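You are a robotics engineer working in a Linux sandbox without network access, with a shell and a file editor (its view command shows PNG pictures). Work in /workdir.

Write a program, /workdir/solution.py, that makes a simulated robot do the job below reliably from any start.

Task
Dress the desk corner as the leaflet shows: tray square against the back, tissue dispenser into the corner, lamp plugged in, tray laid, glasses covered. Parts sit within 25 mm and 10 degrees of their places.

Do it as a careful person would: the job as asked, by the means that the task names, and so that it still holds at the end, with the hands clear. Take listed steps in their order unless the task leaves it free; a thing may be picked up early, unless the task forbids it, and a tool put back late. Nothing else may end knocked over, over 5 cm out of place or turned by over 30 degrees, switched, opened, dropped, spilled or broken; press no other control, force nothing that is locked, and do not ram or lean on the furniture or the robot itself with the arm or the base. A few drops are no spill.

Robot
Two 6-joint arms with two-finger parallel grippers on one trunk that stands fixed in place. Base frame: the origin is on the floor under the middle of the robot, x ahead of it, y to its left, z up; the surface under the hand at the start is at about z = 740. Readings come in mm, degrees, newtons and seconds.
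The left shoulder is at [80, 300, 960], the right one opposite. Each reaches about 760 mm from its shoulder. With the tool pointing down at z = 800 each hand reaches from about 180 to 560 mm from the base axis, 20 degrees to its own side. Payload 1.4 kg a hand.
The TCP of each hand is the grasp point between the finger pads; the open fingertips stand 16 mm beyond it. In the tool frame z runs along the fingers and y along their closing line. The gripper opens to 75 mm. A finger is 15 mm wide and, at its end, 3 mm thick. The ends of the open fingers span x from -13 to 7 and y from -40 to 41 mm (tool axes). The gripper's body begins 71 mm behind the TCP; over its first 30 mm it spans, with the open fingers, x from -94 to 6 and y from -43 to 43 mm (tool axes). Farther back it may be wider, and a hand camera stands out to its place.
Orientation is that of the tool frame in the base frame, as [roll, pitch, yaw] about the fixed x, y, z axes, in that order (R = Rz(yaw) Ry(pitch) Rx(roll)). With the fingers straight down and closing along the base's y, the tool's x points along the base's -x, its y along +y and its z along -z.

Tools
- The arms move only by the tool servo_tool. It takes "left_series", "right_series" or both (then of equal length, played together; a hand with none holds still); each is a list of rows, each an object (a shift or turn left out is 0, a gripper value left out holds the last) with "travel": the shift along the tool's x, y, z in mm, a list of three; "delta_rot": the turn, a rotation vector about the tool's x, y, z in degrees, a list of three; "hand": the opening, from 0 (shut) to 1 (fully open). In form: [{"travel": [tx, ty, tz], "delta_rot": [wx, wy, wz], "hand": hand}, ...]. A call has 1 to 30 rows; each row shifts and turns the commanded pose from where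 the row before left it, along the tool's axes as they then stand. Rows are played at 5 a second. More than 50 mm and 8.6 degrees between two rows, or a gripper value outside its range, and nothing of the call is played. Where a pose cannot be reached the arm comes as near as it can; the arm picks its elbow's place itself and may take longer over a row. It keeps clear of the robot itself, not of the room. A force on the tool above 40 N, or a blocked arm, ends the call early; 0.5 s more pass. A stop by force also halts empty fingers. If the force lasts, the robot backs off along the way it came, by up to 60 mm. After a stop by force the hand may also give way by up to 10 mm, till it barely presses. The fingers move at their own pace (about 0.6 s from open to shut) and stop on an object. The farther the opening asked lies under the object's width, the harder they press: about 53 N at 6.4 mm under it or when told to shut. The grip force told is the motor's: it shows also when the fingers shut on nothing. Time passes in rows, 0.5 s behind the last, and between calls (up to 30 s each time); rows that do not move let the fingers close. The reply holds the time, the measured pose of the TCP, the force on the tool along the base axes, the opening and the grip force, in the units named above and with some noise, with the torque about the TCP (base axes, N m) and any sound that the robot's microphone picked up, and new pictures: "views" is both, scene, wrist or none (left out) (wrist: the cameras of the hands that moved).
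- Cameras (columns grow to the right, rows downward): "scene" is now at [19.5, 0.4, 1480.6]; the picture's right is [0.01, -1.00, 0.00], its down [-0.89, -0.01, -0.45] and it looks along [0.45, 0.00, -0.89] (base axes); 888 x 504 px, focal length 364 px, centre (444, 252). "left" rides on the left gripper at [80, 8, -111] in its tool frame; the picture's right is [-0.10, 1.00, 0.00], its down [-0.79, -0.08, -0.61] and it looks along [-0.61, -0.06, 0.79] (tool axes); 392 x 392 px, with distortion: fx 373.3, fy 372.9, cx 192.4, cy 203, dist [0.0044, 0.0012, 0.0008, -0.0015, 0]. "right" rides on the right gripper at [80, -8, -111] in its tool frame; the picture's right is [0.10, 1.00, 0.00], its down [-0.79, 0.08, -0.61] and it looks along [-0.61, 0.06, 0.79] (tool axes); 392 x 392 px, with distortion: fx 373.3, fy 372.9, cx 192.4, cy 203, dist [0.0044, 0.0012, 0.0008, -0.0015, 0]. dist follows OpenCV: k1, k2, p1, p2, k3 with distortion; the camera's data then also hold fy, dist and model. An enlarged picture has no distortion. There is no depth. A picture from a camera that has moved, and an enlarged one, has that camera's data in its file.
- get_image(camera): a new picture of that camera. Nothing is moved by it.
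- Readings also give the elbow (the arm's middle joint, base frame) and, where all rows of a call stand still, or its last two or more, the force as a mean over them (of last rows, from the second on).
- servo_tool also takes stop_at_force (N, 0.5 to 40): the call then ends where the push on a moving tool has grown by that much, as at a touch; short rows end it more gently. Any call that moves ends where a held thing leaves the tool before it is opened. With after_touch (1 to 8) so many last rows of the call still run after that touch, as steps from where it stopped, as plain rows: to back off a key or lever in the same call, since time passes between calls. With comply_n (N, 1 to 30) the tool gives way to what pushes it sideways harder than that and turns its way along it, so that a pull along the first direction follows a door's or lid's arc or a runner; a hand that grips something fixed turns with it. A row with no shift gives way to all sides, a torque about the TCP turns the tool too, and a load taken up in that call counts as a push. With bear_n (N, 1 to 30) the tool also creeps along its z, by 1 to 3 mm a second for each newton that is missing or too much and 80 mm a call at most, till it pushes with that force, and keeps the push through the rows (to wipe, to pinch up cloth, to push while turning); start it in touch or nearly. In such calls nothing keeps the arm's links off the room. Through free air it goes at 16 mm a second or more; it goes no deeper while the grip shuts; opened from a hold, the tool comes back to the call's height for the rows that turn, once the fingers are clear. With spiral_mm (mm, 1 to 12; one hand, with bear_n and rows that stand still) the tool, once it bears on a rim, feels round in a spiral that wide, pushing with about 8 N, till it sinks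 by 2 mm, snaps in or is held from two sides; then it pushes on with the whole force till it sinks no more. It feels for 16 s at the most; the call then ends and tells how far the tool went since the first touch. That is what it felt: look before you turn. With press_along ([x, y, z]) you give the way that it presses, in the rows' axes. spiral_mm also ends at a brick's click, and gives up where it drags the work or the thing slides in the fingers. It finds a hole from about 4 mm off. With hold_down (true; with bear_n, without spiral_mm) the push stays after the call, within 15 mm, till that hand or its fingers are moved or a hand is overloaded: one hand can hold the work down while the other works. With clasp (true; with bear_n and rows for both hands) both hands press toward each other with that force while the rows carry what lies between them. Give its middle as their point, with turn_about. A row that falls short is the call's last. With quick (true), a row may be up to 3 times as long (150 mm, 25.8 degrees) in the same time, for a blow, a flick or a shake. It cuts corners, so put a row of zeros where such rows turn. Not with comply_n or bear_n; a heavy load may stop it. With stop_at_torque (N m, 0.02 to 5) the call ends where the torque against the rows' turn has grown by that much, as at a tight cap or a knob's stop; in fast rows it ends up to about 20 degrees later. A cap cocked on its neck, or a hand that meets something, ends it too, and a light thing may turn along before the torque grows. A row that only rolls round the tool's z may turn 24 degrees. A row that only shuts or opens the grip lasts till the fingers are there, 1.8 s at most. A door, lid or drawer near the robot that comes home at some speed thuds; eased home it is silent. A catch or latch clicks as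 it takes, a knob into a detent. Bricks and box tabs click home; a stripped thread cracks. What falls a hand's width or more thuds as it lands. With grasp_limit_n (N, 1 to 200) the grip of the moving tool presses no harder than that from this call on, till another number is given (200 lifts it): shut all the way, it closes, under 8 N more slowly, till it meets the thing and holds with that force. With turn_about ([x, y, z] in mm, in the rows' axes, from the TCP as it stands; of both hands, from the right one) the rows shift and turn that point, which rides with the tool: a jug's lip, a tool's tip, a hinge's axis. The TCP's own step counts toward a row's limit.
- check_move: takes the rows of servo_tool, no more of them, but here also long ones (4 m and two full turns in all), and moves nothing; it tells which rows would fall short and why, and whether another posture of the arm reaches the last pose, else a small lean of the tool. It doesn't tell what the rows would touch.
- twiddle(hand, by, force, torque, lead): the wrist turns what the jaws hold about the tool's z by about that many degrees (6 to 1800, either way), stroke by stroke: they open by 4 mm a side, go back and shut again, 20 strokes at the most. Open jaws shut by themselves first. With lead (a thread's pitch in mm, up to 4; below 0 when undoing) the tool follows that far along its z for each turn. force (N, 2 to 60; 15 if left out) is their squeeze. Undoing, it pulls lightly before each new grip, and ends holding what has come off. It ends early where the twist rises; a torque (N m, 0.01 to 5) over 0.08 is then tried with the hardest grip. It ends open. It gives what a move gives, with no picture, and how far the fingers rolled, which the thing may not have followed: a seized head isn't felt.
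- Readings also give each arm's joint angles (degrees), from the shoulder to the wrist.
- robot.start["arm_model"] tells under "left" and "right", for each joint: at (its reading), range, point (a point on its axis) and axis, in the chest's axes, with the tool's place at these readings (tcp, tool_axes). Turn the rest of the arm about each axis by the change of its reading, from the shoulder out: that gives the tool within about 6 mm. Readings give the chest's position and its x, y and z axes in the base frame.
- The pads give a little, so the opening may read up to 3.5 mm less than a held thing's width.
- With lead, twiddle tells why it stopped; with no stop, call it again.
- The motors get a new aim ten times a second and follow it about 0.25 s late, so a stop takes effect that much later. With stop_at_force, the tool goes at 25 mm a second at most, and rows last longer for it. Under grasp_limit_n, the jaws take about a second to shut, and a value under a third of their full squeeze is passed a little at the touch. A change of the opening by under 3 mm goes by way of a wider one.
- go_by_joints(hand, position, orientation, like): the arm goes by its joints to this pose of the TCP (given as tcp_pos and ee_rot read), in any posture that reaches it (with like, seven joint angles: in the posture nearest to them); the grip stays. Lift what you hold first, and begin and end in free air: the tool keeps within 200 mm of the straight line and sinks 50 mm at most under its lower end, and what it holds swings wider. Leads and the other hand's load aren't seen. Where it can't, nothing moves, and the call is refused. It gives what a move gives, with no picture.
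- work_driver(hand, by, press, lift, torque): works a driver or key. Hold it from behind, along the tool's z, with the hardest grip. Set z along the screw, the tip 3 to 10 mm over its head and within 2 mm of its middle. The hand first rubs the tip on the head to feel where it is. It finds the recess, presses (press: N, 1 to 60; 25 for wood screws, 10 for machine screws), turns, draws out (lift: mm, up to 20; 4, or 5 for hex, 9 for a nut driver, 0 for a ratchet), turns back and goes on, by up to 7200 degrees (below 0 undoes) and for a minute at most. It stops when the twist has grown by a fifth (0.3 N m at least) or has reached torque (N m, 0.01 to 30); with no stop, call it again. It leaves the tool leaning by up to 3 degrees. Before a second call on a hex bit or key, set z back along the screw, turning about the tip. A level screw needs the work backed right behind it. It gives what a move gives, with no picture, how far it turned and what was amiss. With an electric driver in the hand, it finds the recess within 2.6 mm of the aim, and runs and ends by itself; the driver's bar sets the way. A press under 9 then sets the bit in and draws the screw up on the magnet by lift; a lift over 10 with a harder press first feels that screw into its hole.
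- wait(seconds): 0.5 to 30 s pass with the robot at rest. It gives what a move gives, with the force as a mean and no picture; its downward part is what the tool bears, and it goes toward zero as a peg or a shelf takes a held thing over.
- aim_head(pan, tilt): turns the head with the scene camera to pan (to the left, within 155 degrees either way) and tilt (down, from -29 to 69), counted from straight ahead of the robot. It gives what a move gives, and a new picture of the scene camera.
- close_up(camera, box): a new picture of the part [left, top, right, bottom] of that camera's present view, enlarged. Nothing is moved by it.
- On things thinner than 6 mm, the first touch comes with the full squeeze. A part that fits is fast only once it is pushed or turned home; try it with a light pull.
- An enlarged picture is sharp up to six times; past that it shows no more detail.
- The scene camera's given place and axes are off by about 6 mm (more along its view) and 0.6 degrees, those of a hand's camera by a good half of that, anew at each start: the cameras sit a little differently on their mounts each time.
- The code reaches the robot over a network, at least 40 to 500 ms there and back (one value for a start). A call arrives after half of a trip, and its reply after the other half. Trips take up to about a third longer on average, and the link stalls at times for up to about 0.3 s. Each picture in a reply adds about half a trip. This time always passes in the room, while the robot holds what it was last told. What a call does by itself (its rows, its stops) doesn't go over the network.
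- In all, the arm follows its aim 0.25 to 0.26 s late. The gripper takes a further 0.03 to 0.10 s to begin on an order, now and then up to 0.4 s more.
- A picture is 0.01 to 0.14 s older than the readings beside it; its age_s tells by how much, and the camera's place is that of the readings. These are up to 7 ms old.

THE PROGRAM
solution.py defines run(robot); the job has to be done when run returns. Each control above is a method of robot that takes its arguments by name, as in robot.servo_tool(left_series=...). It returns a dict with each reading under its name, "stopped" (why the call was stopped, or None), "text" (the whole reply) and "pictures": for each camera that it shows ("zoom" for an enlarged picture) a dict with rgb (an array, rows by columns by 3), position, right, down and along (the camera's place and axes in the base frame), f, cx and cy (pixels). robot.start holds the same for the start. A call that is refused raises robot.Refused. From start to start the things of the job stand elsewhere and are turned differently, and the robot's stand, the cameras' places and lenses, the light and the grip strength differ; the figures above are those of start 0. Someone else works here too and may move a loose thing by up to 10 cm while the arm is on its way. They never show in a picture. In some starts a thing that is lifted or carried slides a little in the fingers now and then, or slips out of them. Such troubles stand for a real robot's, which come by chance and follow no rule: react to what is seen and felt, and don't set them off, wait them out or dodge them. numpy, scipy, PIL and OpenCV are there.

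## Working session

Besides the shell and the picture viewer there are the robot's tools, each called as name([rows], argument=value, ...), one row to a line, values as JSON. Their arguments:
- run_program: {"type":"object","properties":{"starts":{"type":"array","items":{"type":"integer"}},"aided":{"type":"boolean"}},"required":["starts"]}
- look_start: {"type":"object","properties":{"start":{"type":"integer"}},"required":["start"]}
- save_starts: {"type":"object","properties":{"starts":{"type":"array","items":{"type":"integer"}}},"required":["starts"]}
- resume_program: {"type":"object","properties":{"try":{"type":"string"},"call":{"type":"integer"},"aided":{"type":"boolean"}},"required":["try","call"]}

Start 0 reads:
time_s: 0.0
left_tcp_pos: [306.8, 298.2, 1031.1]
left_ee_rot: [-179.7, 0.2, 179.5]
left_wrist_force: [-0.1, -0.4, -0.2]
left_wrist_torque: [0.01, -0.03, -0.02]
left_grip_width: 74.9
left_grasp_force: 0.0
left_joint angles: [0.2, 4.9, 0.0, 87.8, 87.1, 89.7, -0.2]
left_elbow: [102.1, 300.1, 1222.8]
right_tcp_pos: [312.4, -240.8, 1031.5]
right_ee_rot: [179.8, 0.2, 179.9]
right_wrist_force: [-0.4, 0.4, 0.1]
right_wrist_torque: [0.03, 0.01, 0.01]
right_grip_width: 74.9
right_grasp_force: 0.1
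right_joint angles: [11.2, 7.5, 0.0, 84.8, 87.5, 89.8, 11.3]
right_elbow: [112.8, -288.9, 1222.1]
chest position: [-0.0, -0.0, 960.0]
chest axes: [[1.0, -0.0002, 0.0], [0.0002, 1.0, 0.0], [0.0, 0.0, 1.0]]
head pan, tilt: [0.4, 63.3]
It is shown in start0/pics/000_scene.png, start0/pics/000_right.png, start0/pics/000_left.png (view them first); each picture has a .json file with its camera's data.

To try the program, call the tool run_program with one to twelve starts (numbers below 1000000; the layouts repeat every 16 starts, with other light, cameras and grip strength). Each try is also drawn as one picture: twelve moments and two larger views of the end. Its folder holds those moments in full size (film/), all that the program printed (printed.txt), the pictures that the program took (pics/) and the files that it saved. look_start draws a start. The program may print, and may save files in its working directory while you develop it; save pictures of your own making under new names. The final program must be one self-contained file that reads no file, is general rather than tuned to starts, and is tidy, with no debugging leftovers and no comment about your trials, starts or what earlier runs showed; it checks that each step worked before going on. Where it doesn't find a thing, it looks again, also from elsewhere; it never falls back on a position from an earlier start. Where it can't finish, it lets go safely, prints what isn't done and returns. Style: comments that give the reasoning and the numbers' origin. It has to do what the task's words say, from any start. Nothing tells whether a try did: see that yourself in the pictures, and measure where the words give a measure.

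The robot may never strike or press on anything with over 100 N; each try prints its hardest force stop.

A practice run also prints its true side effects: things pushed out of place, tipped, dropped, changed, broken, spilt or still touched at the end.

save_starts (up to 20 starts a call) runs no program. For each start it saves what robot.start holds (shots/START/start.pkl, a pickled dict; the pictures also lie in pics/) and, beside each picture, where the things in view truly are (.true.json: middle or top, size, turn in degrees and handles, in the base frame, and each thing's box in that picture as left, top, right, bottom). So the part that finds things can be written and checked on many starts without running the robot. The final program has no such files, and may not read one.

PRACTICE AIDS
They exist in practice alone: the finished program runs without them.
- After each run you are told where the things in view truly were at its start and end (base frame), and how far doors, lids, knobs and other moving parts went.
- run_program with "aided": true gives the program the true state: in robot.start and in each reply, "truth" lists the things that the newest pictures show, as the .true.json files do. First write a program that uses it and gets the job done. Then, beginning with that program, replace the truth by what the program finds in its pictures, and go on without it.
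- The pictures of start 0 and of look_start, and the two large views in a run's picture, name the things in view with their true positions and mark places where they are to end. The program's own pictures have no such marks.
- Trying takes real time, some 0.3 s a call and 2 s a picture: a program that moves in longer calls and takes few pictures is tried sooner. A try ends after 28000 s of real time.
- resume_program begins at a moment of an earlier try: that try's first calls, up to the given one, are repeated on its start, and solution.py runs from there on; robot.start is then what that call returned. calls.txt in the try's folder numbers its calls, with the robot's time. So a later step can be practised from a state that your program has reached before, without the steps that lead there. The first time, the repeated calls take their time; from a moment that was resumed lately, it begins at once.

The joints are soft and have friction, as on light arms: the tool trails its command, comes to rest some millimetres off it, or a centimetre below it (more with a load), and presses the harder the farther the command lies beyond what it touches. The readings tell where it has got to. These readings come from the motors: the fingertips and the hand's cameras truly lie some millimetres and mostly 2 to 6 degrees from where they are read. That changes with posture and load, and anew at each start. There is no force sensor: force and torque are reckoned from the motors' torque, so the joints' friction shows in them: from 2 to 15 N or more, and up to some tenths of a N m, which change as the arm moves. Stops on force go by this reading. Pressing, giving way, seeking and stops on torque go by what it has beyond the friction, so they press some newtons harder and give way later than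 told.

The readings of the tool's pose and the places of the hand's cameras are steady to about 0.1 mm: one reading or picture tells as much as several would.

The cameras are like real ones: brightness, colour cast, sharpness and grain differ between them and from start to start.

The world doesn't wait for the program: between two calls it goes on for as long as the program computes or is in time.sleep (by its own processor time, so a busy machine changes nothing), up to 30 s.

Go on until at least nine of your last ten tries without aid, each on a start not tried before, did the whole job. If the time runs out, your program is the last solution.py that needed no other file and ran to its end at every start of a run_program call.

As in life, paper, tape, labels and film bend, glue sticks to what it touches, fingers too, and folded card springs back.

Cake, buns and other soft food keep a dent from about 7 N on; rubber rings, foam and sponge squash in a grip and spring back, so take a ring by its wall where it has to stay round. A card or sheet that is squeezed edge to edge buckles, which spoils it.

```bash
cd /workdir; ls -laR . | head -50; for f in start0/pics/*.json; do echo $f; cat $f; echo; done; nproc; free -g; python3 -V
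```

```text
.:
total 16
drwxr-xr-x  4 agent agent 4096 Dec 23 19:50 .
drwxr-xr-x 22 root  root  4096 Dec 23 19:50 ..
drwxr-xr-x  2 agent agent 4096 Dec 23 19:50 pics
drwxr-xr-x  3 agent agent 4096 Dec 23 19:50 start0

./pics:
total 8
drwxr-xr-x 2 agent agent 4096 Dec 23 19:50 .
drwxr-xr-x 4 agent agent 4096 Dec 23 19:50 ..

./start0:
total 12
drwxr-xr-x 3 agent agent 4096 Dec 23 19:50 .
drwxr-xr-x 4 agent agent 4096 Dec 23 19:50 ..
drwxr-xr-x 2 agent agent 4096 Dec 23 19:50 pics

./start0/pics:
total 1032
drwxr-xr-x 2 agent agent   4096 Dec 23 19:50 .
drwxr-xr-x 3 agent agent   4096 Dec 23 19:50 ..
-rw-r--r-- 1 agent agent    275 Jan  1  1970 000_left.json
-rw-r--r-- 1 agent agent 170184 Jan  1  1970 000_left.png
-rw-r--r-- 1 agent agent    273 Jan  1  1970 000_right.json
-rw-r--r-- 1 agent agent 235596 Jan  1  1970 000_right.png
-rw-r--r-- 1 agent agent    190 Jan  1  1970 000_scene.json
-rw-r--r-- 1 agent agent 624242 Jan  1  1970 000_scene.png
start0/pics/000_left.json
{"position": [226.7, 307.3, 1141.5], "right": [0.1059, 0.9943, -0.0047], "down": [0.784, -0.0807, 0.6155], "along": [0.6117, -0.0689, -0.7881], "f": 373.3, "cx": 192.4, "cy": 203.0, "fy": 372.9, "dist": [0.0044, 0.0012, 0.0008, -0.0015, 0], "model": "radial", "age_s": 0.038}
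start0/pics/000_right.json
{"position": [232.0, -248.8, 1141.7], "right": [-0.095, 0.9955, 0.0026], "down": [0.7852, 0.0734, 0.6149], "along": [0.612, 0.0604, -0.7885], "f": 373.3, "cx": 192.4, "cy": 203.0, "fy": 372.9, "dist": [0.0044, 0.0012, 0.0008, -0.0015, 0], "model": "radial", "age_s": 0.018}
start0/pics/000_scene.json
{"position": [19.5, 0.4, 1480.6], "right": [0.0061, -1.0, 0.0], "down": [-0.8931, -0.0054, -0.4498], "along": [0.4498, 0.0027, -0.8931], "f": 363.8, "cx": 444.0, "cy": 252.0, "age_s": 0.013}
2
               total        used        free      shared  buff/cache   available
Mem:               3           0           3           0           0           3
Swap:              0           0           0
Python 3.13.15
```

View /workdir/start0/pics/000_scene.png

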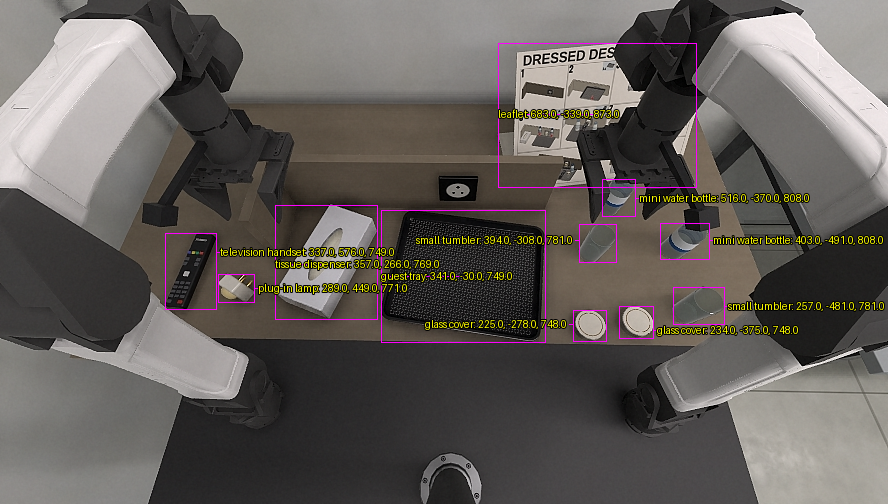

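View /workdir/start0/pics/000_right.png

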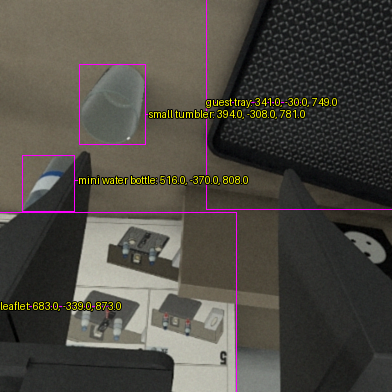

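View /workdir/start0/pics/000_left.png

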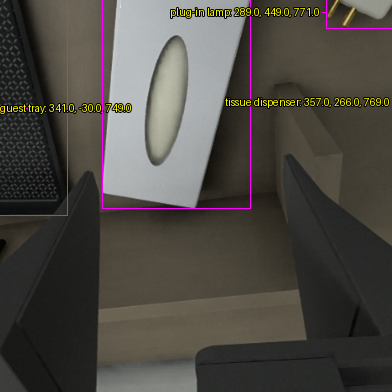

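save_starts(starts=[0,1,2,3,4,5,6,7,8,9,10,11,12,13,14,15])

```text
shots/0: start.pkl, pics/000_scene.true.json, pics/000_right.true.json, pics/000_left.true.json
shots/1: start.pkl, pics/000_scene.true.json, pics/000_right.true.json, pics/000_left.true.json
shots/2: start.pkl, pics/000_scene.true.json, pics/000_right.true.json, pics/000_left.true.json
shots/3: start.pkl, pics/000_scene.true.json, pics/000_right.true.json, pics/000_left.true.json
shots/4: start.pkl, pics/000_scene.true.json, pics/000_right.true.json, pics/000_left.true.json
shots/5: start.pkl, pics/000_scene.true.json, pics/000_right.true.json, pics/000_left.true.json
shots/6: start.pkl, pics/000_scene.true.json, pics/000_right.true.json, pics/000_left.true.json
shots/7: start.pkl, pics/000_scene.true.json, pics/000_right.true.json, pics/000_left.true.json
shots/8: start.pkl, pics/000_scene.true.json, pics/000_right.true.json, pics/000_left.true.json
shots/9: start.pkl, pics/000_scene.true.json, pics/000_right.true.json, pics/000_left.true.json
shots/10: start.pkl, pics/000_scene.true.json, pics/000_right.true.json, pics/000_left.true.json
shots/11: start.pkl, pics/000_scene.true.json, pics/000_right.true.json, pics/000_left.true.json
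shots/12: start.pkl, pics/000_scene.true.json, pics/000_right.true.json, pics/000_left.true.json
shots/13: start.pkl, pics/000_scene.true.json, pics/000_right.true.json, pics/000_left.true.json
shots/14: start.pkl, pics/000_scene.true.json, pics/000_right.true.json, pics/000_left.true.json
shots/15: start.pkl, pics/000_scene.true.json, pics/000_right.true.json, pics/000_left.true.json
```

look_start(start=1)

```text
time_s: 0.0
left_tcp_pos: [243.2, 123.0, 1032.9]
left_ee_rot: [-179.7, -0.1, 179.8]
left_wrist_force: [-1.3, 0.3, 0.8]
left_wrist_torque: [0.0, -0.02, -0.02]
left_grip_width: 74.9
left_grasp_force: 0.2
left_joint angles: [37.8, 4.4, 0.0, 87.9, 87.5, 89.7, 37.6]
left_elbow: [92.0, 275.0, 1223.1]
right_tcp_pos: [276.9, -443.0, 1031.0]
right_ee_rot: [-179.1, 0.1, 179.8]
right_wrist_force: [-0.2, -0.1, 0.3]
right_wrist_torque: [0.01, 0.0, -0.03]
right_grip_width: 74.9
right_grasp_force: 0.0
right_joint angles: [-28.3, 6.1, 0.0, 86.5, 86.9, 90.8, -28.1]
right_elbow: [102.2, -322.9, 1222.8]
chest position: [-0.1, -0.1, 960.0]
chest axes: [[1.0, -0.0002, 0.0], [0.0002, 1.0, 0.0], [0.0, 0.0, 1.0]]
head pan, tilt: [23.1, 68.8]
pictures: runs/002_start1/pics/000_scene.png, runs/002_start1/pics/000_right.png, runs/002_start1/pics/000_left.png
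```

View /workdir/runs/002_start1/pics/000_scene.png

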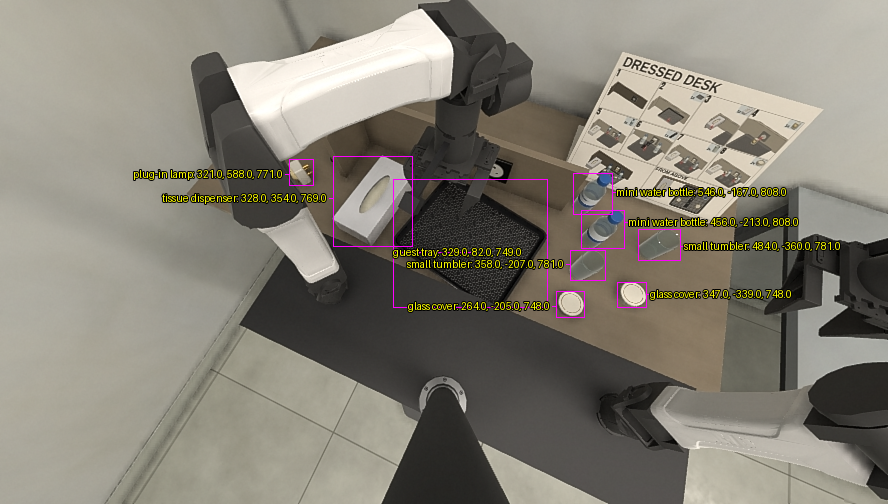

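```bash
cd /workdir; cat shots/0/pics/000_scene.true.json; echo; python3 -c "
import pickle
s=pickle.load(open('shots/0/start.pkl','rb'))
for k,v in s.items():
    if k=='pictures':
        for c,p in v.items(): print(c,{a:(b if a!='rgb' else b.shape) for a,b in p.items()})
    else: print(k,repr(v))
"; pip list 2>/dev/null
```

```text
{"time_s": 0.0, "things": [{"name": "guest tray", "centre": [341.0, -30.0, 749.0], "size": [328.0, 267.0, 18.0], "yaw": -98.0, "tilt": 0, "foot_top_z": [740.0, 758.0], "box": [381, 210, 545, 342]}, {"name": "tissue dispenser", "centre": [357.0, 266.0, 769.0], "size": [228.0, 108.0, 58.0], "yaw": -20.0, "tilt": 0, "foot_top_z": [740.0, 798.0], "box": [275, 205, 377, 319]}, {"name": "mini water bottle", "centre": [403.0, -491.0, 808.0], "size": [49.0, 49.0, 137.0], "yaw": 53.0, "tilt": 0, "foot_top_z": [740.0, 877.0], "box": [660, 223, 709, 259]}, {"name": "small tumbler", "centre": [394.0, -308.0, 781.0], "size": [54.0, 53.0, 82.0], "yaw": 101.0, "tilt": 0, "foot_top_z": [740.0, 822.0], "box": [579, 224, 616, 262]}, {"name": "glass cover", "centre": [225.0, -278.0, 748.0], "size": [61.0, 60.0, 17.0], "yaw": 73.0, "tilt": 0, "foot_top_z": [740.0, 757.0], "box": [573, 310, 606, 341]}, {"name": "mini water bottle", "centre": [516.0, -370.0, 808.0], "size": [49.0, 49.0, 137.0], "yaw": 84.0, "tilt": 0, "foot_top_z": [740.0, 877.0], "box": [602, 179, 635, 216]}, {"name": "small tumbler", "centre": [257.0, -481.0, 781.0], "size": [54.0, 53.0, 82.0], "yaw": -46.0, "tilt": 0, "foot_top_z": [740.0, 822.0], "box": [673, 287, 724, 324]}, {"name": "glass cover", "centre": [234.0, -375.0, 748.0], "size": [61.0, 60.0, 17.0], "yaw": 99.0, "tilt": 0, "foot_top_z": [740.0, 757.0], "box": [619, 306, 653, 338]}, {"name": "television handset", "centre": [337.0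, 576.0, 749.0], "size": [42.0, 176.0, 19.0], "yaw": 86.0, "tilt": 0, "foot_top_z": [740.0, 759.0], "box": [165, 233, 216, 309]}, {"name": "plug-in lamp", "centre": [289.0, 449.0, 771.0], "size": [42.0, 62.0, 57.0], "yaw": -121.0, "tilt": 90, "foot_top_z": [740.0, 802.0], "box": [218, 274, 254, 302]}, {"name": "leaflet", "centre": [683.0, -339.0, 873.0], "size": [420.0, 193.0, 265.0], "yaw": -82.0, "tilt": 0, "foot_top_z": [740.0, 1005.0], "box": [498, 43, 696, 187]}]}
stopped None
text 'time_s: 0.0\nleft_tcp_pos: [306.8, 298.2, 1031.1]\nleft_ee_rot: [-179.7, 0.2, 179.5]\nleft_wrist_force: [-0.1, -0.4, -0.2]\nleft_wrist_torque: [0.01, -0.03, -0.02]\nleft_grip_width: 74.9\nleft_grasp_force: 0.0\nleft_joint angles: [0.2, 4.9, 0.0, 87.8, 87.1, 89.7, -0.2]\nleft_elbow: [102.1, 300.1, 1222.8]\nright_tcp_pos: [312.4, -240.8, 1031.5]\nright_ee_rot: [179.8, 0.2, 179.9]\nright_wrist_force: [-0.4, 0.4, 0.1]\nright_wrist_torque: [0.03, 0.01, 0.01]\nright_grip_width: 74.9\nright_grasp_force: 0.1\nright_joint angles: [11.2, 7.5, 0.0, 84.8, 87.5, 89.8, 11.3]\nright_elbow: [112.8, -288.9, 1222.1]\nchest position: [-0.0, -0.0, 960.0]\nchest axes: [[1.0, -0.0002, 0.0], [0.0002, 1.0, 0.0], [0.0, 0.0, 1.0]]\nhead pan, tilt: [0.4, 63.3]'
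time_s 0.0
left_tcp_pos [306.8, 298.2, 1031.1]
left_ee_rot [-179.7, 0.2, 179.5]
left_wrist_force [-0.1, -0.4, -0.2]
left_wrist_torque [0.01, -0.03, -0.02]
left_grip_width 74.9
left_grasp_force 0.0
left_joint angles [0.2, 4.9, 0.0, 87.8, 87.1, 89.7, -0.2]
left_elbow [102.1, 300.1, 1222.8]
right_tcp_pos [312.4, -240.8, 1031.5]
right_ee_rot [179.8, 0.2, 179.9]
right_wrist_force [-0.4, 0.4, 0.1]
right_wrist_torque [0.03, 0.01, 0.01]
right_grip_width 74.9
right_grasp_force 0.1
right_joint angles [11.2, 7.5, 0.0, 84.8, 87.5, 89.8, 11.3]
right_elbow [112.8, -288.9, 1222.1]
chest position [-0.0, -0.0, 960.0]
chest axes [[1.0, -0.0002, 0.0], [0.0002, 1.0, 0.0], [0.0, 0.0, 1.0]]
head pan, tilt [0.4, 63.3]
scene {'position': array([1.9500e+01, 4.0000e-01, 1.4806e+03]), 'right': array([ 0.0061, -1.    ,  0.    ]), 'down': array([-0.8931, -0.0054, -0.4498]), 'along': array([ 0.4498,  0.0027, -0.8931]), 'f': 363.8, 'cx': 444.0, 'cy': 252.0, 'age_s': 0.013, 'rgb': (504, 888, 3)}
right {'position': array([ 232. , -248.8, 1141.7]), 'right': array([-0.095 ,  0.9955,  0.0026]), 'down': array([0.7852, 0.0734, 0.6149]), 'along': array([ 0.612 ,  0.0604, -0.7885]), 'f': 373.3, 'cx': 192.4, 'cy': 203.0, 'fy': 372.9, 'dist': array([ 0.0044,  0.0012,  0.0008, -0.0015,  0.    ]), 'model': 'radial', 'age_s': 0.018, 'rgb': (392, 392, 3)}
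left {'position': array([ 226.7,  307.3, 1141.5]), 'right': array([ 0.1059,  0.9943, -0.0047]), 'down': array([ 0.784 , -0.0807,  0.6155]), 'along': array([ 0.6117, -0.0689, -0.7881]), 'f': 373.3, 'cx': 192.4, 'cy': 203.0, 'fy': 372.9, 'dist': array([ 0.0044,  0.0012,  0.0008, -0.0015,  0.    ]), 'model': 'radial', 'age_s': 0.038, 'rgb': (392, 392, 3)}
arm_model {'left': {'at': [0.23, 4.86, 0.0, 87.82, 87.12, 89.72, -0.22], 'range': [[-148.0, 173.0], [-88.0, 118.0], [0.0, 0.0], [2.0, 175.0], [-88.0, 88.0], [2.0, 178.0], [-118.0, 118.0]], 'point': [[60.0, 300.0, -40.9], [80.0, 299.9, 0.0], [80.0, 299.9, 0.0], [102.4, 299.8, 263.0], [349.9, 298.8, 311.5], [389.7, 298.7, 237.7], [350.3, 298.7, 202.2]], 'axis': [[0.0, 0.0, -1.0], [0.004, 1.0, 0.0], [0.0, 0.0, 0.0], [0.004, 1.0, 0.0], [0.004, 1.0, 0.0], [1.0, -0.004, 0.0036], [-0.0036, 0.0049, 1.0]], 'slides': [False, False, False, False, False, False, False], 'tcp': [306.8, 298.4, 71.1], 'tool_axes': [[-1.0, 0.0078, -0.0036], [0.0078, 1.0, -0.0048], [0.0036, -0.0049, -1.0]]}, 'right': {'at': [11.22, 7.5, 0.0, 84.78, 87.51, 89.85, 11.31], 'range': [[-148.0, 173.0], [-88.0, 118.0], [0.0, 0.0], [2.0, 175.0], [-88.0, 88.0], [2.0, 178.0], [-118.0, 118.0]], 'point': [[60.0, -300.0, -40.9], [79.6, -296.1, 0.0], [79.6, -296.1, 0.0], [113.4, -289.4, 261.7], [355.9, -241.3, 311.9], [394.9, -233.6, 238.1], [356.3, -241.1, 202.6]], 'axis': [[0.0, 0.0, 1.0], [-0.1945, 0.9809, 0.0], [0.0, 0.0, 0.0], [-0.1945, 0.9809, 0.0], [-0.1945, 0.9809, 0.0], [-0.9809, -0.1945, -0.0036], [0.003, 0.0033, -1.0]], 'slides': [False, False, False, False, False, False, False], 'tcp': [312.7, -240.6, 71.5], 'tool_axes': [[-1.0, 0.0017, -0.003], [0.0016, 1.0, 0.0033], [0.003, 0.0033, -1.0]]}}
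```

```bash
cd /workdir; mkdir -p tmp; cat > tmp/mont.py <<'E'
import pickle, numpy as np, cv2, json
for g in range(4):
    ims=[]
    for s in range(g*4,g*4+4):
        d=pickle.load(open(f'shots/{s}/start.pkl','rb'))
        im=d['pictures']['scene']['rgb'][...,::-1].copy()
        cv2.putText(im,str(s),(10,30),0,1,(0,0,255),2)
        ims.append(im)
    cv2.imwrite(f'tmp/m{g}.png',np.vstack([np.hstack(ims[:2]),np.hstack(ims[2:])]))
for s in range(16):
    d=pickle.load(open(f'shots/{s}/start.pkl','rb'))
    print(s,d['left_tcp_pos'],d['right_tcp_pos'],d['head pan, tilt'],d['chest position'],d['pictures']['scene']['position'],d['pictures']['scene']['f'])
    seen={}
    for c in ['scene','left','right']:
        for t in json.load(open(f'shots/{s}/pics/000_{c}.true.json'))['things']:
            seen[(t['name'],tuple(t['centre']))]=t
    for k,t in sorted(seen.items()):
        print('    ',t['name'],t['centre'],t['size'],t['yaw'],t['tilt'],t['foot_top_z'],{a:b for a,b in t.items() if a not in('name','centre','size','yaw','tilt','foot_top_z','box')} or '')
E
python3 tmp/mont.py
```

```text
0 [306.8, 298.2, 1031.1] [312.4, -240.8, 1031.5] [0.4, 63.3] [-0.0, -0.0, 960.0] [1.9500e+01 4.0000e-01 1.4806e+03] 363.8
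     glass cover [225.0, -278.0, 748.0] [61.0, 60.0, 17.0] 73.0 0 [740.0, 757.0] 
     glass cover [234.0, -375.0, 748.0] [61.0, 60.0, 17.0] 99.0 0 [740.0, 757.0] 
     guest tray [341.0, -30.0, 749.0] [328.0, 267.0, 18.0] -98.0 0 [740.0, 758.0] 
     leaflet [683.0, -339.0, 873.0] [420.0, 193.0, 265.0] -82.0 0 [740.0, 1005.0] 
     mini water bottle [403.0, -491.0, 808.0] [49.0, 49.0, 137.0] 53.0 0 [740.0, 877.0] 
     mini water bottle [516.0, -370.0, 808.0] [49.0, 49.0, 137.0] 84.0 0 [740.0, 877.0] 
     plug-in lamp [289.0, 449.0, 771.0] [42.0, 62.0, 57.0] -121.0 90 [740.0, 802.0] 
     small tumbler [257.0, -481.0, 781.0] [54.0, 53.0, 82.0] -46.0 0 [740.0, 822.0] 
     small tumbler [394.0, -308.0, 781.0] [54.0, 53.0, 82.0] 101.0 0 [740.0, 822.0] 
     television handset [337.0, 576.0, 749.0] [42.0, 176.0, 19.0] 86.0 0 [740.0, 759.0] 
     tissue dispenser [357.0, 266.0, 769.0] [228.0, 108.0, 58.0] -20.0 0 [740.0, 798.0] 
1 [243.2, 123.0, 1032.9] [276.9, -443.0, 1031.0] [23.1, 68.8] [-0.1, -0.1, 960.0] [   7.4   22.8 1474.7] 303.1
     glass cover [264.0, -205.0, 748.0] [61.0, 60.0, 17.0] 120.0 0 [740.0, 757.0] 
     glass cover [347.0, -339.0, 748.0] [61.0, 60.0, 17.0] 10.0 0 [740.0, 757.0] 
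     guest tray [329.0, 82.0, 749.0] [328.0, 267.0, 18.0] 77.0 0 [740.0, 758.0] 
     mini water bottle [456.0, -213.0, 808.0] [49.0, 49.0, 137.0] 37.0 0 [740.0, 877.0] 
     mini water bottle [546.0, -167.0, 808.0] [49.0, 49.0, 137.0] -162.0 0 [740.0, 877.0] 
     plug-in lamp [321.0, 588.0, 771.0] [42.0, 62.0, 57.0] -122.0 90 [740.0, 802.0] 
     small tumbler [358.0, -207.0, 781.0] [54.0, 53.0, 82.0] -69.0 0 [740.0, 822.0] 
     small tumbler [484.0, -360.0, 781.0] [54.0, 53.0, 82.0] -23.0 0 [740.0, 822.0] 
     tissue dispenser [328.0, 354.0, 769.0] [228.0, 108.0, 58.0] 174.0 0 [740.0, 798.0] 
2 [306.6, 298.5, 1031.8] [218.8, -508.7, 1031.6] [-1.6, 58.9] [-0.0, 0.1, 960.1] [  24.9   -2.  1485.9] 336.2
     glass cover [321.0, -480.0, 748.0] [61.0, 60.0, 17.0] -172.0 0 [740.0, 757.0] 
     glass cover [341.0, -356.0, 748.0] [61.0, 60.0, 17.0] -116.0 0 [740.0, 757.0] 
     guest tray [475.0, -84.0, 749.0] [328.0, 267.0, 18.0] -90.0 0 [740.0, 758.0] 
     mini water bottle [505.0, -332.0, 808.0] [49.0, 49.0, 137.0] -167.0 0 [740.0, 877.0] 
     mini water bottle [527.0, -410.0, 808.0] [49.0, 49.0, 137.0] 176.0 0 [740.0, 877.0] 
     plug-in lamp [421.0, 354.0, 771.0] [42.0, 62.0, 57.0] -92.0 90 [740.0, 802.0] 
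     small tumbler [416.0, -456.0, 781.0] [54.0, 53.0, 82.0] 76.0 0 [740.0, 822.0] 
     small tumbler [605.0, -335.0, 781.0] [54.0, 53.0, 82.0] 15.0 0 [740.0, 822.0] 
     television handset [421.0, 514.0, 749.0] [42.0, 176.0, 19.0] -59.0 0 [740.0, 759.0] 
     tissue dispenser [414.0, 235.0, 769.0] [228.0, 108.0, 58.0] -4.0 0 [740.0, 798.0] 
3 [306.8, 298.3, 1031.1] [275.0, -188.2, 1032.2] [-0.6, 61.9] [-0.1, 0.1, 960.1] [ 2.1200e+01 -7.0000e-01  1.4823e+03] 405.5
     glass cover [281.0, -263.0, 748.0] [61.0, 60.0, 17.0] 105.0 0 [740.0, 757.0] 
     glass cover [291.0, -394.0, 748.0] [61.0, 60.0, 17.0] -94.0 0 [740.0, 757.0] 
     guest tray [391.0, -9.0, 749.0] [328.0, 267.0, 18.0] -95.0 0 [740.0, 758.0] 
     mini water bottle [421.0, -245.0, 808.0] [49.0, 49.0, 137.0] -174.0 0 [740.0, 877.0] 
     mini water bottle [504.0, -350.0, 808.0] [49.0, 49.0, 137.0] -107.0 0 [740.0, 877.0] 
     plug-in lamp [279.0, 452.0, 771.0] [42.0, 62.0, 57.0] -105.0 90 [740.0, 802.0] 
     small tumbler [377.0, -492.0, 781.0] [54.0, 53.0, 82.0] 132.0 0 [740.0, 822.0] 
     small tumbler [384.0, -408.0, 781.0] [54.0, 53.0, 82.0] -176.0 0 [740.0, 822.0] 
     television handset [419.0, 492.0, 749.0] [42.0, 176.0, 19.0] -49.0 0 [740.0, 759.0] 
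     tissue dispenser [359.0, 296.0, 769.0] [228.0, 108.0, 58.0] -31.0 0 [740.0, 798.0] 
4 [227.0, 497.5, 1030.2] [398.0, -300.3, 883.8] [18.6, 64.4] [-0.0, -0.1, 959.9] [  14.7   20.4 1479.4] 414.1
     glass cover [209.0, -188.0, 748.0] [61.0, 60.0, 17.0] -4.0 0 [740.0, 757.0] 
     glass cover [241.0, -72.0, 748.0] [61.0, 60.0, 17.0] -87.0 0 [740.0, 757.0] 
     guest tray [369.0, 161.0, 749.0] [328.0, 267.0, 18.0] -88.0 0 [740.0, 758.0] 
     leaflet [691.0, -192.0, 873.0] [420.0, 193.0, 265.0] -93.0 0 [740.0, 1005.0] 
     mini water bottle [308.0, -186.0, 808.0] [49.0, 49.0, 137.0] 62.0 0 [740.0, 877.0] 
     mini water bottle [503.0, -201.0, 808.0] [49.0, 49.0, 137.0] -132.0 0 [740.0, 877.0] 
     plug-in lamp [350.0, 695.0, 771.0] [42.0, 62.0, 57.0] -88.0 90 [740.0, 802.0] 
     small tumbler [409.0, -125.0, 781.0] [54.0, 53.0, 82.0] -47.0 0 [740.0, 822.0] 
     small tumbler [509.0, -61.0, 781.0] [54.0, 53.0, 82.0] -14.0 0 [740.0, 822.0] 
     tissue dispenser [274.0, 507.0, 769.0] [228.0, 108.0, 58.0] 172.0 0 [740.0, 798.0] 
5 [315.2, 301.0, 1030.5] [235.4, -491.3, 1030.7] [5.6, 62.6] [0.1, -0.1, 960.0] [  20.     6.6 1481.4] 369.3
     glass cover [262.0, -389.0, 748.0] [61.0, 60.0, 17.0] 87.0 0 [740.0, 757.0] 
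     glass cover [305.0, -270.0, 748.0] [61.0, 60.0, 17.0] -161.0 0 [740.0, 757.0] 
     guest tray [388.0, -51.0, 749.0] [328.0, 267.0, 18.0] -3.0 0 [740.0, 758.0] 
     mini water bottle [425.0, -257.0, 808.0] [49.0, 49.0, 137.0] 17.0 0 [740.0, 877.0] 
     mini water bottle [535.0, -365.0, 808.0] [49.0, 49.0, 137.0] -100.0 0 [740.0, 877.0] 
     plug-in lamp [352.0, 396.0, 771.0] [42.0, 62.0, 57.0] -67.0 90 [740.0, 802.0] 
     small tumbler [353.0, -365.0, 781.0] [54.0, 53.0, 82.0] -23.0 0 [740.0, 822.0] 
     small tumbler [537.0, -462.0, 781.0] [54.0, 53.0, 82.0] 3.0 0 [740.0, 822.0] 
     television handset [490.0, 545.0, 749.0] [42.0, 176.0, 19.0] -117.0 0 [740.0, 759.0] 
     tissue dispenser [415.0, 240.0, 769.0] [228.0, 108.0, 58.0] 168.0 0 [740.0, 798.0] 
6 [306.7, 299.8, 1030.9] [211.4, -502.4, 1030.5] [3.4, 57.0] [0.1, 0.1, 960.0] [  27.     4.3 1488.2] 383.7
     glass cover [395.0, -378.0, 748.0] [61.0, 60.0, 17.0] -109.0 0 [740.0, 757.0] 
     glass cover [512.0, -546.0, 748.0] [61.0, 60.0, 17.0] 72.0 0 [740.0, 757.0] 
     guest tray [491.0, -58.0, 749.0] [328.0, 267.0, 18.0] -104.0 0 [740.0, 758.0] 
     mini water bottle [532.0, -463.0, 808.0] [49.0, 49.0, 137.0] 178.0 0 [740.0, 877.0] 
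     mini water bottle [623.0, -414.0, 808.0] [49.0, 49.0, 137.0] 161.0 0 [740.0, 877.0] 
     plug-in lamp [383.0, 421.0, 771.0] [42.0, 62.0, 57.0] -100.0 90 [740.0, 802.0] 
     small tumbler [514.0, -386.0, 781.0] [54.0, 53.0, 82.0] -178.0 0 [740.0, 822.0] 
     small tumbler [525.0, -297.0, 781.0] [54.0, 53.0, 82.0] -76.0 0 [740.0, 822.0] 
     television handset [521.0, 469.0, 749.0] [42.0, 176.0, 19.0] 127.0 0 [740.0, 759.0] 
     tissue dispenser [500.0, 226.0, 769.0] [228.0, 108.0, 58.0] -11.0 0 [740.0, 798.0] 
7 [306.4, 298.0, 1030.3] [240.9, -486.8, 1030.6] [9.1, 59.4] [0.1, 0.0, 960.0] [  23.4   11.2 1485.3] 321.4
     glass cover [315.0, -436.0, 748.0] [61.0, 60.0, 17.0] 176.0 0 [740.0, 757.0] 
     glass cover [320.0, -305.0, 748.0] [61.0, 60.0, 17.0] -116.0 0 [740.0, 757.0] 
     guest tray [461.0, -4.0, 749.0] [328.0, 267.0, 18.0] -86.0 0 [740.0, 758.0] 
     mini water bottle [422.0, -263.0, 808.0] [49.0, 49.0, 137.0] -46.0 0 [740.0, 877.0] 
     mini water bottle [450.0, -479.0, 808.0] [49.0, 49.0, 137.0] -89.0 0 [740.0, 877.0] 
     plug-in lamp [337.0, 451.0, 771.0] [42.0, 62.0, 57.0] -90.0 90 [740.0, 802.0] 
     small tumbler [464.0, -402.0, 781.0] [54.0, 53.0, 82.0] -76.0 0 [740.0, 822.0] 
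     small tumbler [572.0, -278.0, 781.0] [54.0, 53.0, 82.0] -147.0 0 [740.0, 822.0] 
     television handset [456.0, 549.0, 749.0] [42.0, 176.0, 19.0] -76.0 0 [740.0, 759.0] 
     tissue dispenser [410.0, 266.0, 769.0] [228.0, 108.0, 58.0] -6.0 0 [740.0, 798.0] 
8 [307.1, 300.9, 1030.7] [242.2, -480.5, 1030.7] [6.8, 58.5] [0.1, 0.1, 960.0] [  24.8    8.5 1486.3] 349.6
     glass cover [381.0, -328.0, 748.0] [61.0, 60.0, 17.0] -81.0 0 [740.0, 757.0] 
     glass cover [399.0, -421.0, 748.0] [61.0, 60.0, 17.0] -4.0 0 [740.0, 757.0] 
     guest tray [403.0, 30.0, 749.0] [328.0, 267.0, 18.0] 83.0 0 [740.0, 758.0] 
     mini water bottle [490.0, -321.0, 808.0] [49.0, 49.0, 137.0] -152.0 0 [740.0, 877.0] 
     mini water bottle [540.0, -239.0, 808.0] [49.0, 49.0, 137.0] -99.0 0 [740.0, 877.0] 
     plug-in lamp [241.0, 492.0, 771.0] [42.0, 62.0, 57.0] -90.0 90 [740.0, 802.0] 
     small tumbler [370.0, -202.0, 781.0] [54.0, 53.0, 82.0] -115.0 0 [740.0, 822.0] 
     small tumbler [549.0, -430.0, 781.0] [54.0, 53.0, 82.0] -10.0 0 [740.0, 822.0] 
     television handset [410.0, 529.0, 749.0] [42.0, 176.0, 19.0] 65.0 0 [740.0, 759.0] 
     tissue dispenser [363.0, 349.0, 769.0] [228.0, 108.0, 58.0] -3.0 0 [740.0, 798.0] 
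9 [303.0, 299.2, 1029.6] [252.2, -106.1, 1031.3] [14.4, 66.0] [0.0, 0.1, 960.2] [  13.9   15.4 1477.7] 317.2
     glass cover [210.0, -306.0, 748.0] [61.0, 60.0, 17.0] -177.0 0 [740.0, 757.0] 
     glass cover [300.0, -172.0, 748.0] [61.0, 60.0, 17.0] -126.0 0 [740.0, 757.0] 
     guest tray [328.0, 58.0, 749.0] [328.0, 267.0, 18.0] 8.0 0 [740.0, 758.0] 
     mini water bottle [283.0, -262.0, 808.0] [49.0, 49.0, 137.0] -1.0 0 [740.0, 877.0] 
     mini water bottle [408.0, -149.0, 808.0] [49.0, 49.0, 137.0] 120.0 0 [740.0, 877.0] 
     plug-in lamp [242.0, 578.0, 771.0] [42.0, 62.0, 57.0] -108.0 90 [740.0, 802.0] 
     small tumbler [256.0, -397.0, 781.0] [54.0, 53.0, 82.0] -66.0 0 [740.0, 822.0] 
     small tumbler [365.0, -261.0, 781.0] [54.0, 53.0, 82.0] 97.0 0 [740.0, 822.0] 
     television handset [431.0, 547.0, 749.0] [42.0, 176.0, 19.0] 102.0 0 [740.0, 759.0] 
     tissue dispenser [312.0, 349.0, 769.0] [228.0, 108.0, 58.0] 38.0 0 [740.0, 798.0] 
10 [307.0, 299.6, 1031.2] [282.1, -178.4, 1032.3] [0.8, 62.6] [-0.0, -0.0, 960.1] [2.0400e+01 9.0000e-01 1.4815e+03] 341.3
     glass cover [257.0, -202.0, 748.0] [61.0, 60.0, 17.0] 139.0 0 [740.0, 757.0] 
     glass cover [358.0, -249.0, 748.0] [61.0, 60.0, 17.0] -179.0 0 [740.0, 757.0] 
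     guest tray [412.0, 54.0, 749.0] [328.0, 267.0, 18.0] -93.0 0 [740.0, 758.0] 
     mini water bottle [381.0, -426.0, 808.0] [49.0, 49.0, 137.0] -75.0 0 [740.0, 877.0] 
     mini water bottle [485.0, -287.0, 808.0] [49.0, 49.0, 137.0] -25.0 0 [740.0, 877.0] 
     plug-in lamp [338.0, 495.0, 771.0] [42.0, 62.0, 57.0] -52.0 90 [740.0, 802.0] 
     small tumbler [294.0, -431.0, 781.0] [54.0, 53.0, 82.0] 17.0 0 [740.0, 822.0] 
     small tumbler [519.0, -420.0, 781.0] [54.0, 53.0, 82.0] -9.0 0 [740.0, 822.0] 
     television handset [550.0, 539.0, 749.0] [42.0, 176.0, 19.0] 88.0 0 [740.0, 759.0] 
     tissue dispenser [367.0, 330.0, 769.0] [228.0, 108.0, 58.0] 172.0 0 [740.0, 798.0] 
11 [306.6, 301.8, 1030.8] [275.2, -187.5, 1032.1] [7.3, 64.2] [0.1, -0.2, 960.0] [  17.7    8.2 1479.6] 346.8
     glass cover [222.0, -265.0, 748.0] [61.0, 60.0, 17.0] 8.0 0 [740.0, 757.0] 
     glass cover [259.0, -374.0, 748.0] [61.0, 60.0, 17.0] 153.0 0 [740.0, 757.0] 
     guest tray [327.0, -9.0, 749.0] [328.0, 267.0, 18.0] -97.0 0 [740.0, 758.0] 
     mini water bottle [451.0, -437.0, 808.0] [49.0, 49.0, 137.0] 155.0 0 [740.0, 877.0] 
     mini water bottle [581.0, -150.0, 808.0] [49.0, 49.0, 137.0] 110.0 0 [740.0, 877.0] 
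     plug-in lamp [219.0, 463.0, 771.0] [42.0, 62.0, 57.0] -116.0 90 [740.0, 802.0] 
     small tumbler [349.0, -280.0, 781.0] [54.0, 53.0, 82.0] 135.0 0 [740.0, 822.0] 
     small tumbler [355.0, -446.0, 781.0] [54.0, 53.0, 82.0] -109.0 0 [740.0, 822.0] 
     television handset [463.0, 493.0, 749.0] [42.0, 176.0, 19.0] 76.0 0 [740.0, 759.0] 
     tissue dispenser [384.0, 288.0, 769.0] [228.0, 108.0, 58.0] 151.0 0 [740.0, 798.0] 
12 [306.0, 298.3, 1030.5] [313.9, -239.3, 1031.6] [-5.6, 62.5] [-0.2, -0.2, 959.9] [  20.1   -6.5 1481.6] 362.7
     glass cover [367.0, -246.0, 748.0] [61.0, 60.0, 17.0] 9.0 0 [740.0, 757.0] 
     glass cover [369.0, -339.0, 748.0] [61.0, 60.0, 17.0] -75.0 0 [740.0, 757.0] 
     guest tray [413.0, -7.0, 749.0] [328.0, 267.0, 18.0] -96.0 0 [740.0, 758.0] 
     mini water bottle [442.0, -434.0, 808.0] [49.0, 49.0, 137.0] -83.0 0 [740.0, 877.0] 
     mini water bottle [489.0, -287.0, 808.0] [49.0, 49.0, 137.0] 166.0 0 [740.0, 877.0] 
     plug-in lamp [270.0, 421.0, 771.0] [42.0, 62.0, 57.0] -58.0 90 [740.0, 802.0] 
     small tumbler [280.0, -456.0, 781.0] [54.0, 53.0, 82.0] 41.0 0 [740.0, 822.0] 
     small tumbler [474.0, -362.0, 781.0] [54.0, 53.0, 82.0] 5.0 0 [740.0, 822.0] 
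     television handset [509.0, 489.0, 749.0] [42.0, 176.0, 19.0] -46.0 0 [740.0, 759.0] 
     tissue dispenser [394.0, 272.0, 769.0] [228.0, 108.0, 58.0] -10.0 0 [740.0, 798.0] 
13 [247.0, 118.1, 1032.4] [306.7, -300.1, 884.7] [8.8, 62.9] [-0.1, -0.1, 960.0] [  19.2   10.1 1481.1] 343.4
     glass cover [225.0, -264.0, 748.0] [61.0, 60.0, 17.0] -90.0 0 [740.0, 757.0] 
     glass cover [253.0, -173.0, 748.0] [61.0, 60.0, 17.0] 26.0 0 [740.0, 757.0] 
     guest tray [327.0, 69.0, 749.0] [328.0, 267.0, 18.0] -95.0 0 [740.0, 758.0] 
     leaflet [692.0, -260.0, 873.0] [420.0, 193.0, 265.0] -82.0 0 [740.0, 1005.0] 
     mini water bottle [393.0, -256.0, 808.0] [49.0, 49.0, 137.0] 119.0 0 [740.0, 877.0] 
     mini water bottle [426.0, -165.0, 808.0] [49.0, 49.0, 137.0] -67.0 0 [740.0, 877.0] 
     plug-in lamp [355.0, 612.0, 771.0] [42.0, 62.0, 57.0] -89.0 90 [740.0, 802.0] 
     small tumbler [291.0, -353.0, 781.0] [54.0, 53.0, 82.0] 57.0 0 [740.0, 822.0] 
     small tumbler [486.0, -249.0, 781.0] [54.0, 53.0, 82.0] -92.0 0 [740.0, 822.0] 
     tissue dispenser [368.0, 365.0, 769.0] [228.0, 108.0, 58.0] -12.0 0 [740.0, 798.0] 
14 [306.0, 299.7, 1030.6] [309.5, -243.7, 1031.5] [-11.0, 63.3] [0.0, -0.1, 960.0] [  18.2  -12.4 1480.5] 317.5
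     glass cover [238.0, -294.0, 748.0] [61.0, 60.0, 17.0] -61.0 0 [740.0, 757.0] 
     glass cover [338.0, -352.0, 748.0] [61.0, 60.0, 17.0] -75.0 0 [740.0, 757.0] 
     guest tray [347.0, -18.0, 749.0] [328.0, 267.0, 18.0] -97.0 0 [740.0, 758.0] 
     leaflet [669.0, -390.0, 873.0] [420.0, 193.0, 265.0] -88.0 0 [740.0, 1005.0] 
     mini water bottle [398.0, -464.0, 808.0] [49.0, 49.0, 137.0] -66.0 0 [740.0, 877.0] 
     mini water bottle [495.0, -464.0, 808.0] [49.0, 49.0, 137.0] -78.0 0 [740.0, 877.0] 
     plug-in lamp [202.0, 417.0, 771.0] [42.0, 62.0, 57.0] -106.0 90 [740.0, 802.0] 
     small tumbler [275.0, -543.0, 781.0] [54.0, 53.0, 82.0] -47.0 0 [740.0, 822.0] 
     small tumbler [430.0, -274.0, 781.0] [54.0, 53.0, 82.0] 136.0 0 [740.0, 822.0] 
     television handset [462.0, 454.0, 749.0] [42.0, 176.0, 19.0] -160.0 0 [740.0, 759.0] 
     tissue dispenser [381.0, 260.0, 769.0] [228.0, 108.0, 58.0] 6.0 0 [740.0, 798.0] 
15 [306.8, 299.5, 1031.9] [279.4, -184.4, 1032.3] [-2.2, 58.2] [0.1, 0.0, 959.7] [  25.7   -2.8 1486.7] 315.1
     glass cover [322.0, -333.0, 748.0] [61.0, 60.0, 17.0] 4.0 0 [740.0, 757.0] 
     glass cover [351.0, -252.0, 748.0] [61.0, 60.0, 17.0] -92.0 0 [740.0, 757.0] 
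     guest tray [441.0, 1.0, 749.0] [328.0, 267.0, 18.0] 91.0 0 [740.0, 758.0] 
     mini water bottle [449.0, -408.0, 808.0] [49.0, 49.0, 137.0] -8.0 0 [740.0, 877.0] 
     mini water bottle [541.0, -280.0, 808.0] [49.0, 49.0, 137.0] -20.0 0 [740.0, 877.0] 
     plug-in lamp [330.0, 453.0, 771.0] [42.0, 62.0, 57.0] -91.0 90 [740.0, 802.0] 
     small tumbler [404.0, -518.0, 781.0] [54.0, 53.0, 82.0] -113.0 0 [740.0, 822.0] 
     small tumbler [443.0, -266.0, 781.0] [54.0, 53.0, 82.0] -171.0 0 [740.0, 822.0] 
     television handset [512.0, 483.0, 749.0] [42.0, 176.0, 19.0] -109.0 0 [740.0, 759.0] 
     tissue dispenser [428.0, 278.0, 769.0] [228.0, 108.0, 58.0] -176.0 0 [740.0, 798.0] 
```

```bash
cd /workdir; cat > solution.py <<'E'
import numpy as np
def run(robot):
    r=robot.aim_head(pan=-25,tilt=42)
    print(r['text'])
    p=r['pictures']['scene']
    def proj(P):
        d=np.array(P)-p['position']; z=d@p['along']
        return p['cx']+p['f']*(d@p['right'])/z, p['cy']+p['f']*(d@p['down'])/z
    for t in r['truth'] if isinstance(r['truth'],list) else r['truth']['things']:
        print(t)
        if t['name']=='leaflet':
            b=t['box']
    print(b)
    z=robot.close_up(camera='scene',box=b)
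    print(z['text'],{k:v for k,v in z['pictures']['zoom'].items() if k!='rgb'})
    l,t,r_,bt=b
    w=r_-l;h=bt-t
    for i in range(2):
        for j in range(2):
            z=robot.close_up(camera='scene',box=[int(l+i*w*.42),int(t+j*h*.42),int(l+i*w*.42+w*.58),int(t+j*h*.42+h*.58)])
E
```

```text
(no output)
```

run_program(starts=[1], aided=true)

```text
start 1: the program crashed; ended at 2 s after 1 calls; force stops 0; side effects: none; picture: runs/003_start1/film.png
truly, at the start (base frame, mm): guest tray middle [329.0, 82.0, 749.0], turned 77.0 degrees; tissue dispenser middle [328.0, 354.0, 769.0], turned 174.0 degrees; mini water bottle middle [546.0, -167.0, 808.0], turned -162.0 degrees; small tumbler middle [484.0, -360.0, 781.0], turned -23.0 degrees; glass cover middle [264.0, -205.0, 748.0], turned 120.0 degrees; mini water bottle middle [456.0, -213.0, 808.0], turned 37.0 degrees; small tumbler middle [358.0, -207.0, 781.0], turned -69.0 degrees; glass cover middle [347.0, -339.0, 748.0], turned 10.0 degrees; plug-in lamp middle [321.0, 588.0, 771.0], turned -122.0 degrees
truly, at the end (base frame, mm): guest tray middle [329.0, 82.0, 749.0], turned 77.0 degrees; tissue dispenser middle [328.0, 354.0, 769.0], turned 174.0 degrees; mini water bottle middle [546.0, -167.0, 808.0], turned -162.0 degrees; small tumbler middle [484.0, -360.0, 781.0], turned -23.0 degrees; glass cover middle [264.0, -205.0, 748.0], turned 120.0 degrees; mini water bottle middle [456.0, -213.0, 808.0], turned 37.0 degrees; small tumbler middle [358.0, -207.0, 781.0], turned -69.0 degrees; glass cover middle [347.0, -339.0, 748.0], turned 10.0 degrees
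time_s: 1.6
left_tcp_pos: [243.2, 123.0, 1032.9]
left_ee_rot: [-179.7, -0.1, 179.9]
left_wrist_force: [0.1, 0.4, -0.4]
left_wrist_torque: [-0.02, 0.0, -0.02]
left_grip_width: 74.9
left_grasp_force: 0.0
left_joint angles: [37.7, 4.4, 0.0, 87.9, 87.5, 89.6, 37.6]
left_elbow: [92.0, 275.0, 1223.1]
right_tcp_pos: [277.1, -442.9, 1031.0]
right_ee_rot: [-179.0, 0.1, 179.8]
right_wrist_force: [0.5, -0.3, -0.3]
right_wrist_torque: [0.02, 0.0, 0.03]
right_grip_width: 74.9
right_grasp_force: 0.1
right_joint angles: [-28.3, 6.1, 0.0, 86.5, 86.9, 90.8, -28.1]
right_elbow: [102.2, -322.9, 1222.8]
chest position: [-0.1, -0.1, 960.0]
chest axes: [[1.0, 0.0, 0.0], [0.0, 1.0, 0.0], [0.0, 0.0, 1.0]]
head pan, tilt: [-25.0, 42.0]
{'name': 'guest tray', 'centre': [329.0, 82.0, 749.0], 'size': [328.0, 267.0, 18.0], 'yaw': 77.0, 'tilt': 0, 'foot_top_z': [740.0, 758.0]}
{'name': 'tissue dispenser', 'centre': [328.0, 354.0, 769.0], 'size': [228.0, 108.0, 58.0], 'yaw': 174.0, 'tilt': 0, 'foot_top_z': [740.0, 798.0]}
{'name': 'mini water bottle', 'centre': [546.0, -167.0, 808.0], 'size': [49.0, 49.0, 137.0], 'yaw': -162.0, 'tilt': 0, 'foot_top_z': [740.0, 877.0]}
{'name': 'small tumbler', 'centre': [484.0, -360.0, 781.0], 'size': [54.0, 53.0, 82.0], 'yaw': -23.0, 'tilt': 0, 'foot_top_z': [740.0, 822.0]}
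{'name': 'glass cover', 'centre': [264.0, -205.0, 748.0], 'size': [61.0, 60.0, 17.0], 'yaw': 120.0, 'tilt': 0, 'foot_top_z': [740.0, 757.0]}
{'name': 'mini water bottle', 'centre': [456.0, -213.0, 808.0], 'size': [49.0, 49.0, 137.0], 'yaw': 37.0, 'tilt': 0, 'foot_top_z': [740.0, 877.0]}
{'name': 'small tumbler', 'centre': [358.0, -207.0, 781.0], 'size': [54.0, 53.0, 82.0], 'yaw': -69.0, 'tilt': 0, 'foot_top_z': [740.0, 822.0]}
{'name': 'glass cover', 'centre': [347.0, -339.0, 748.0], 'size': [61.0, 60.0, 17.0], 'yaw': 10.0, 'tilt': 0, 'foot_top_z': [740.0, 757.0]}
Traceback (most recent call last):
  File "solution.py", line 13, in run
    print(b)
          ^
UnboundLocalError: cannot access local variable 'b' where it is not associated with a value
```

```bash
cd /workdir; ls -R runs/003_start1; cat runs/003_start1/calls.txt
```

```text
runs/003_start1:
calls.txt
film
film.png
pics
printed.txt
solution.py

runs/003_start1/film:
00_0s.png
01_0s.png
02_0s.png
03_2s.png
04_2s.png
05_2s.png
06_2s.png
07_2s.png
08_2s.png
09_2s.png
10_2s.png
11_2s.png

runs/003_start1/pics:
000_left.json
000_left.png
000_right.json
000_right.png
000_scene.json
000_scene.png
001_scene.json
001_scene.png
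1 1.6 s aim_head
```

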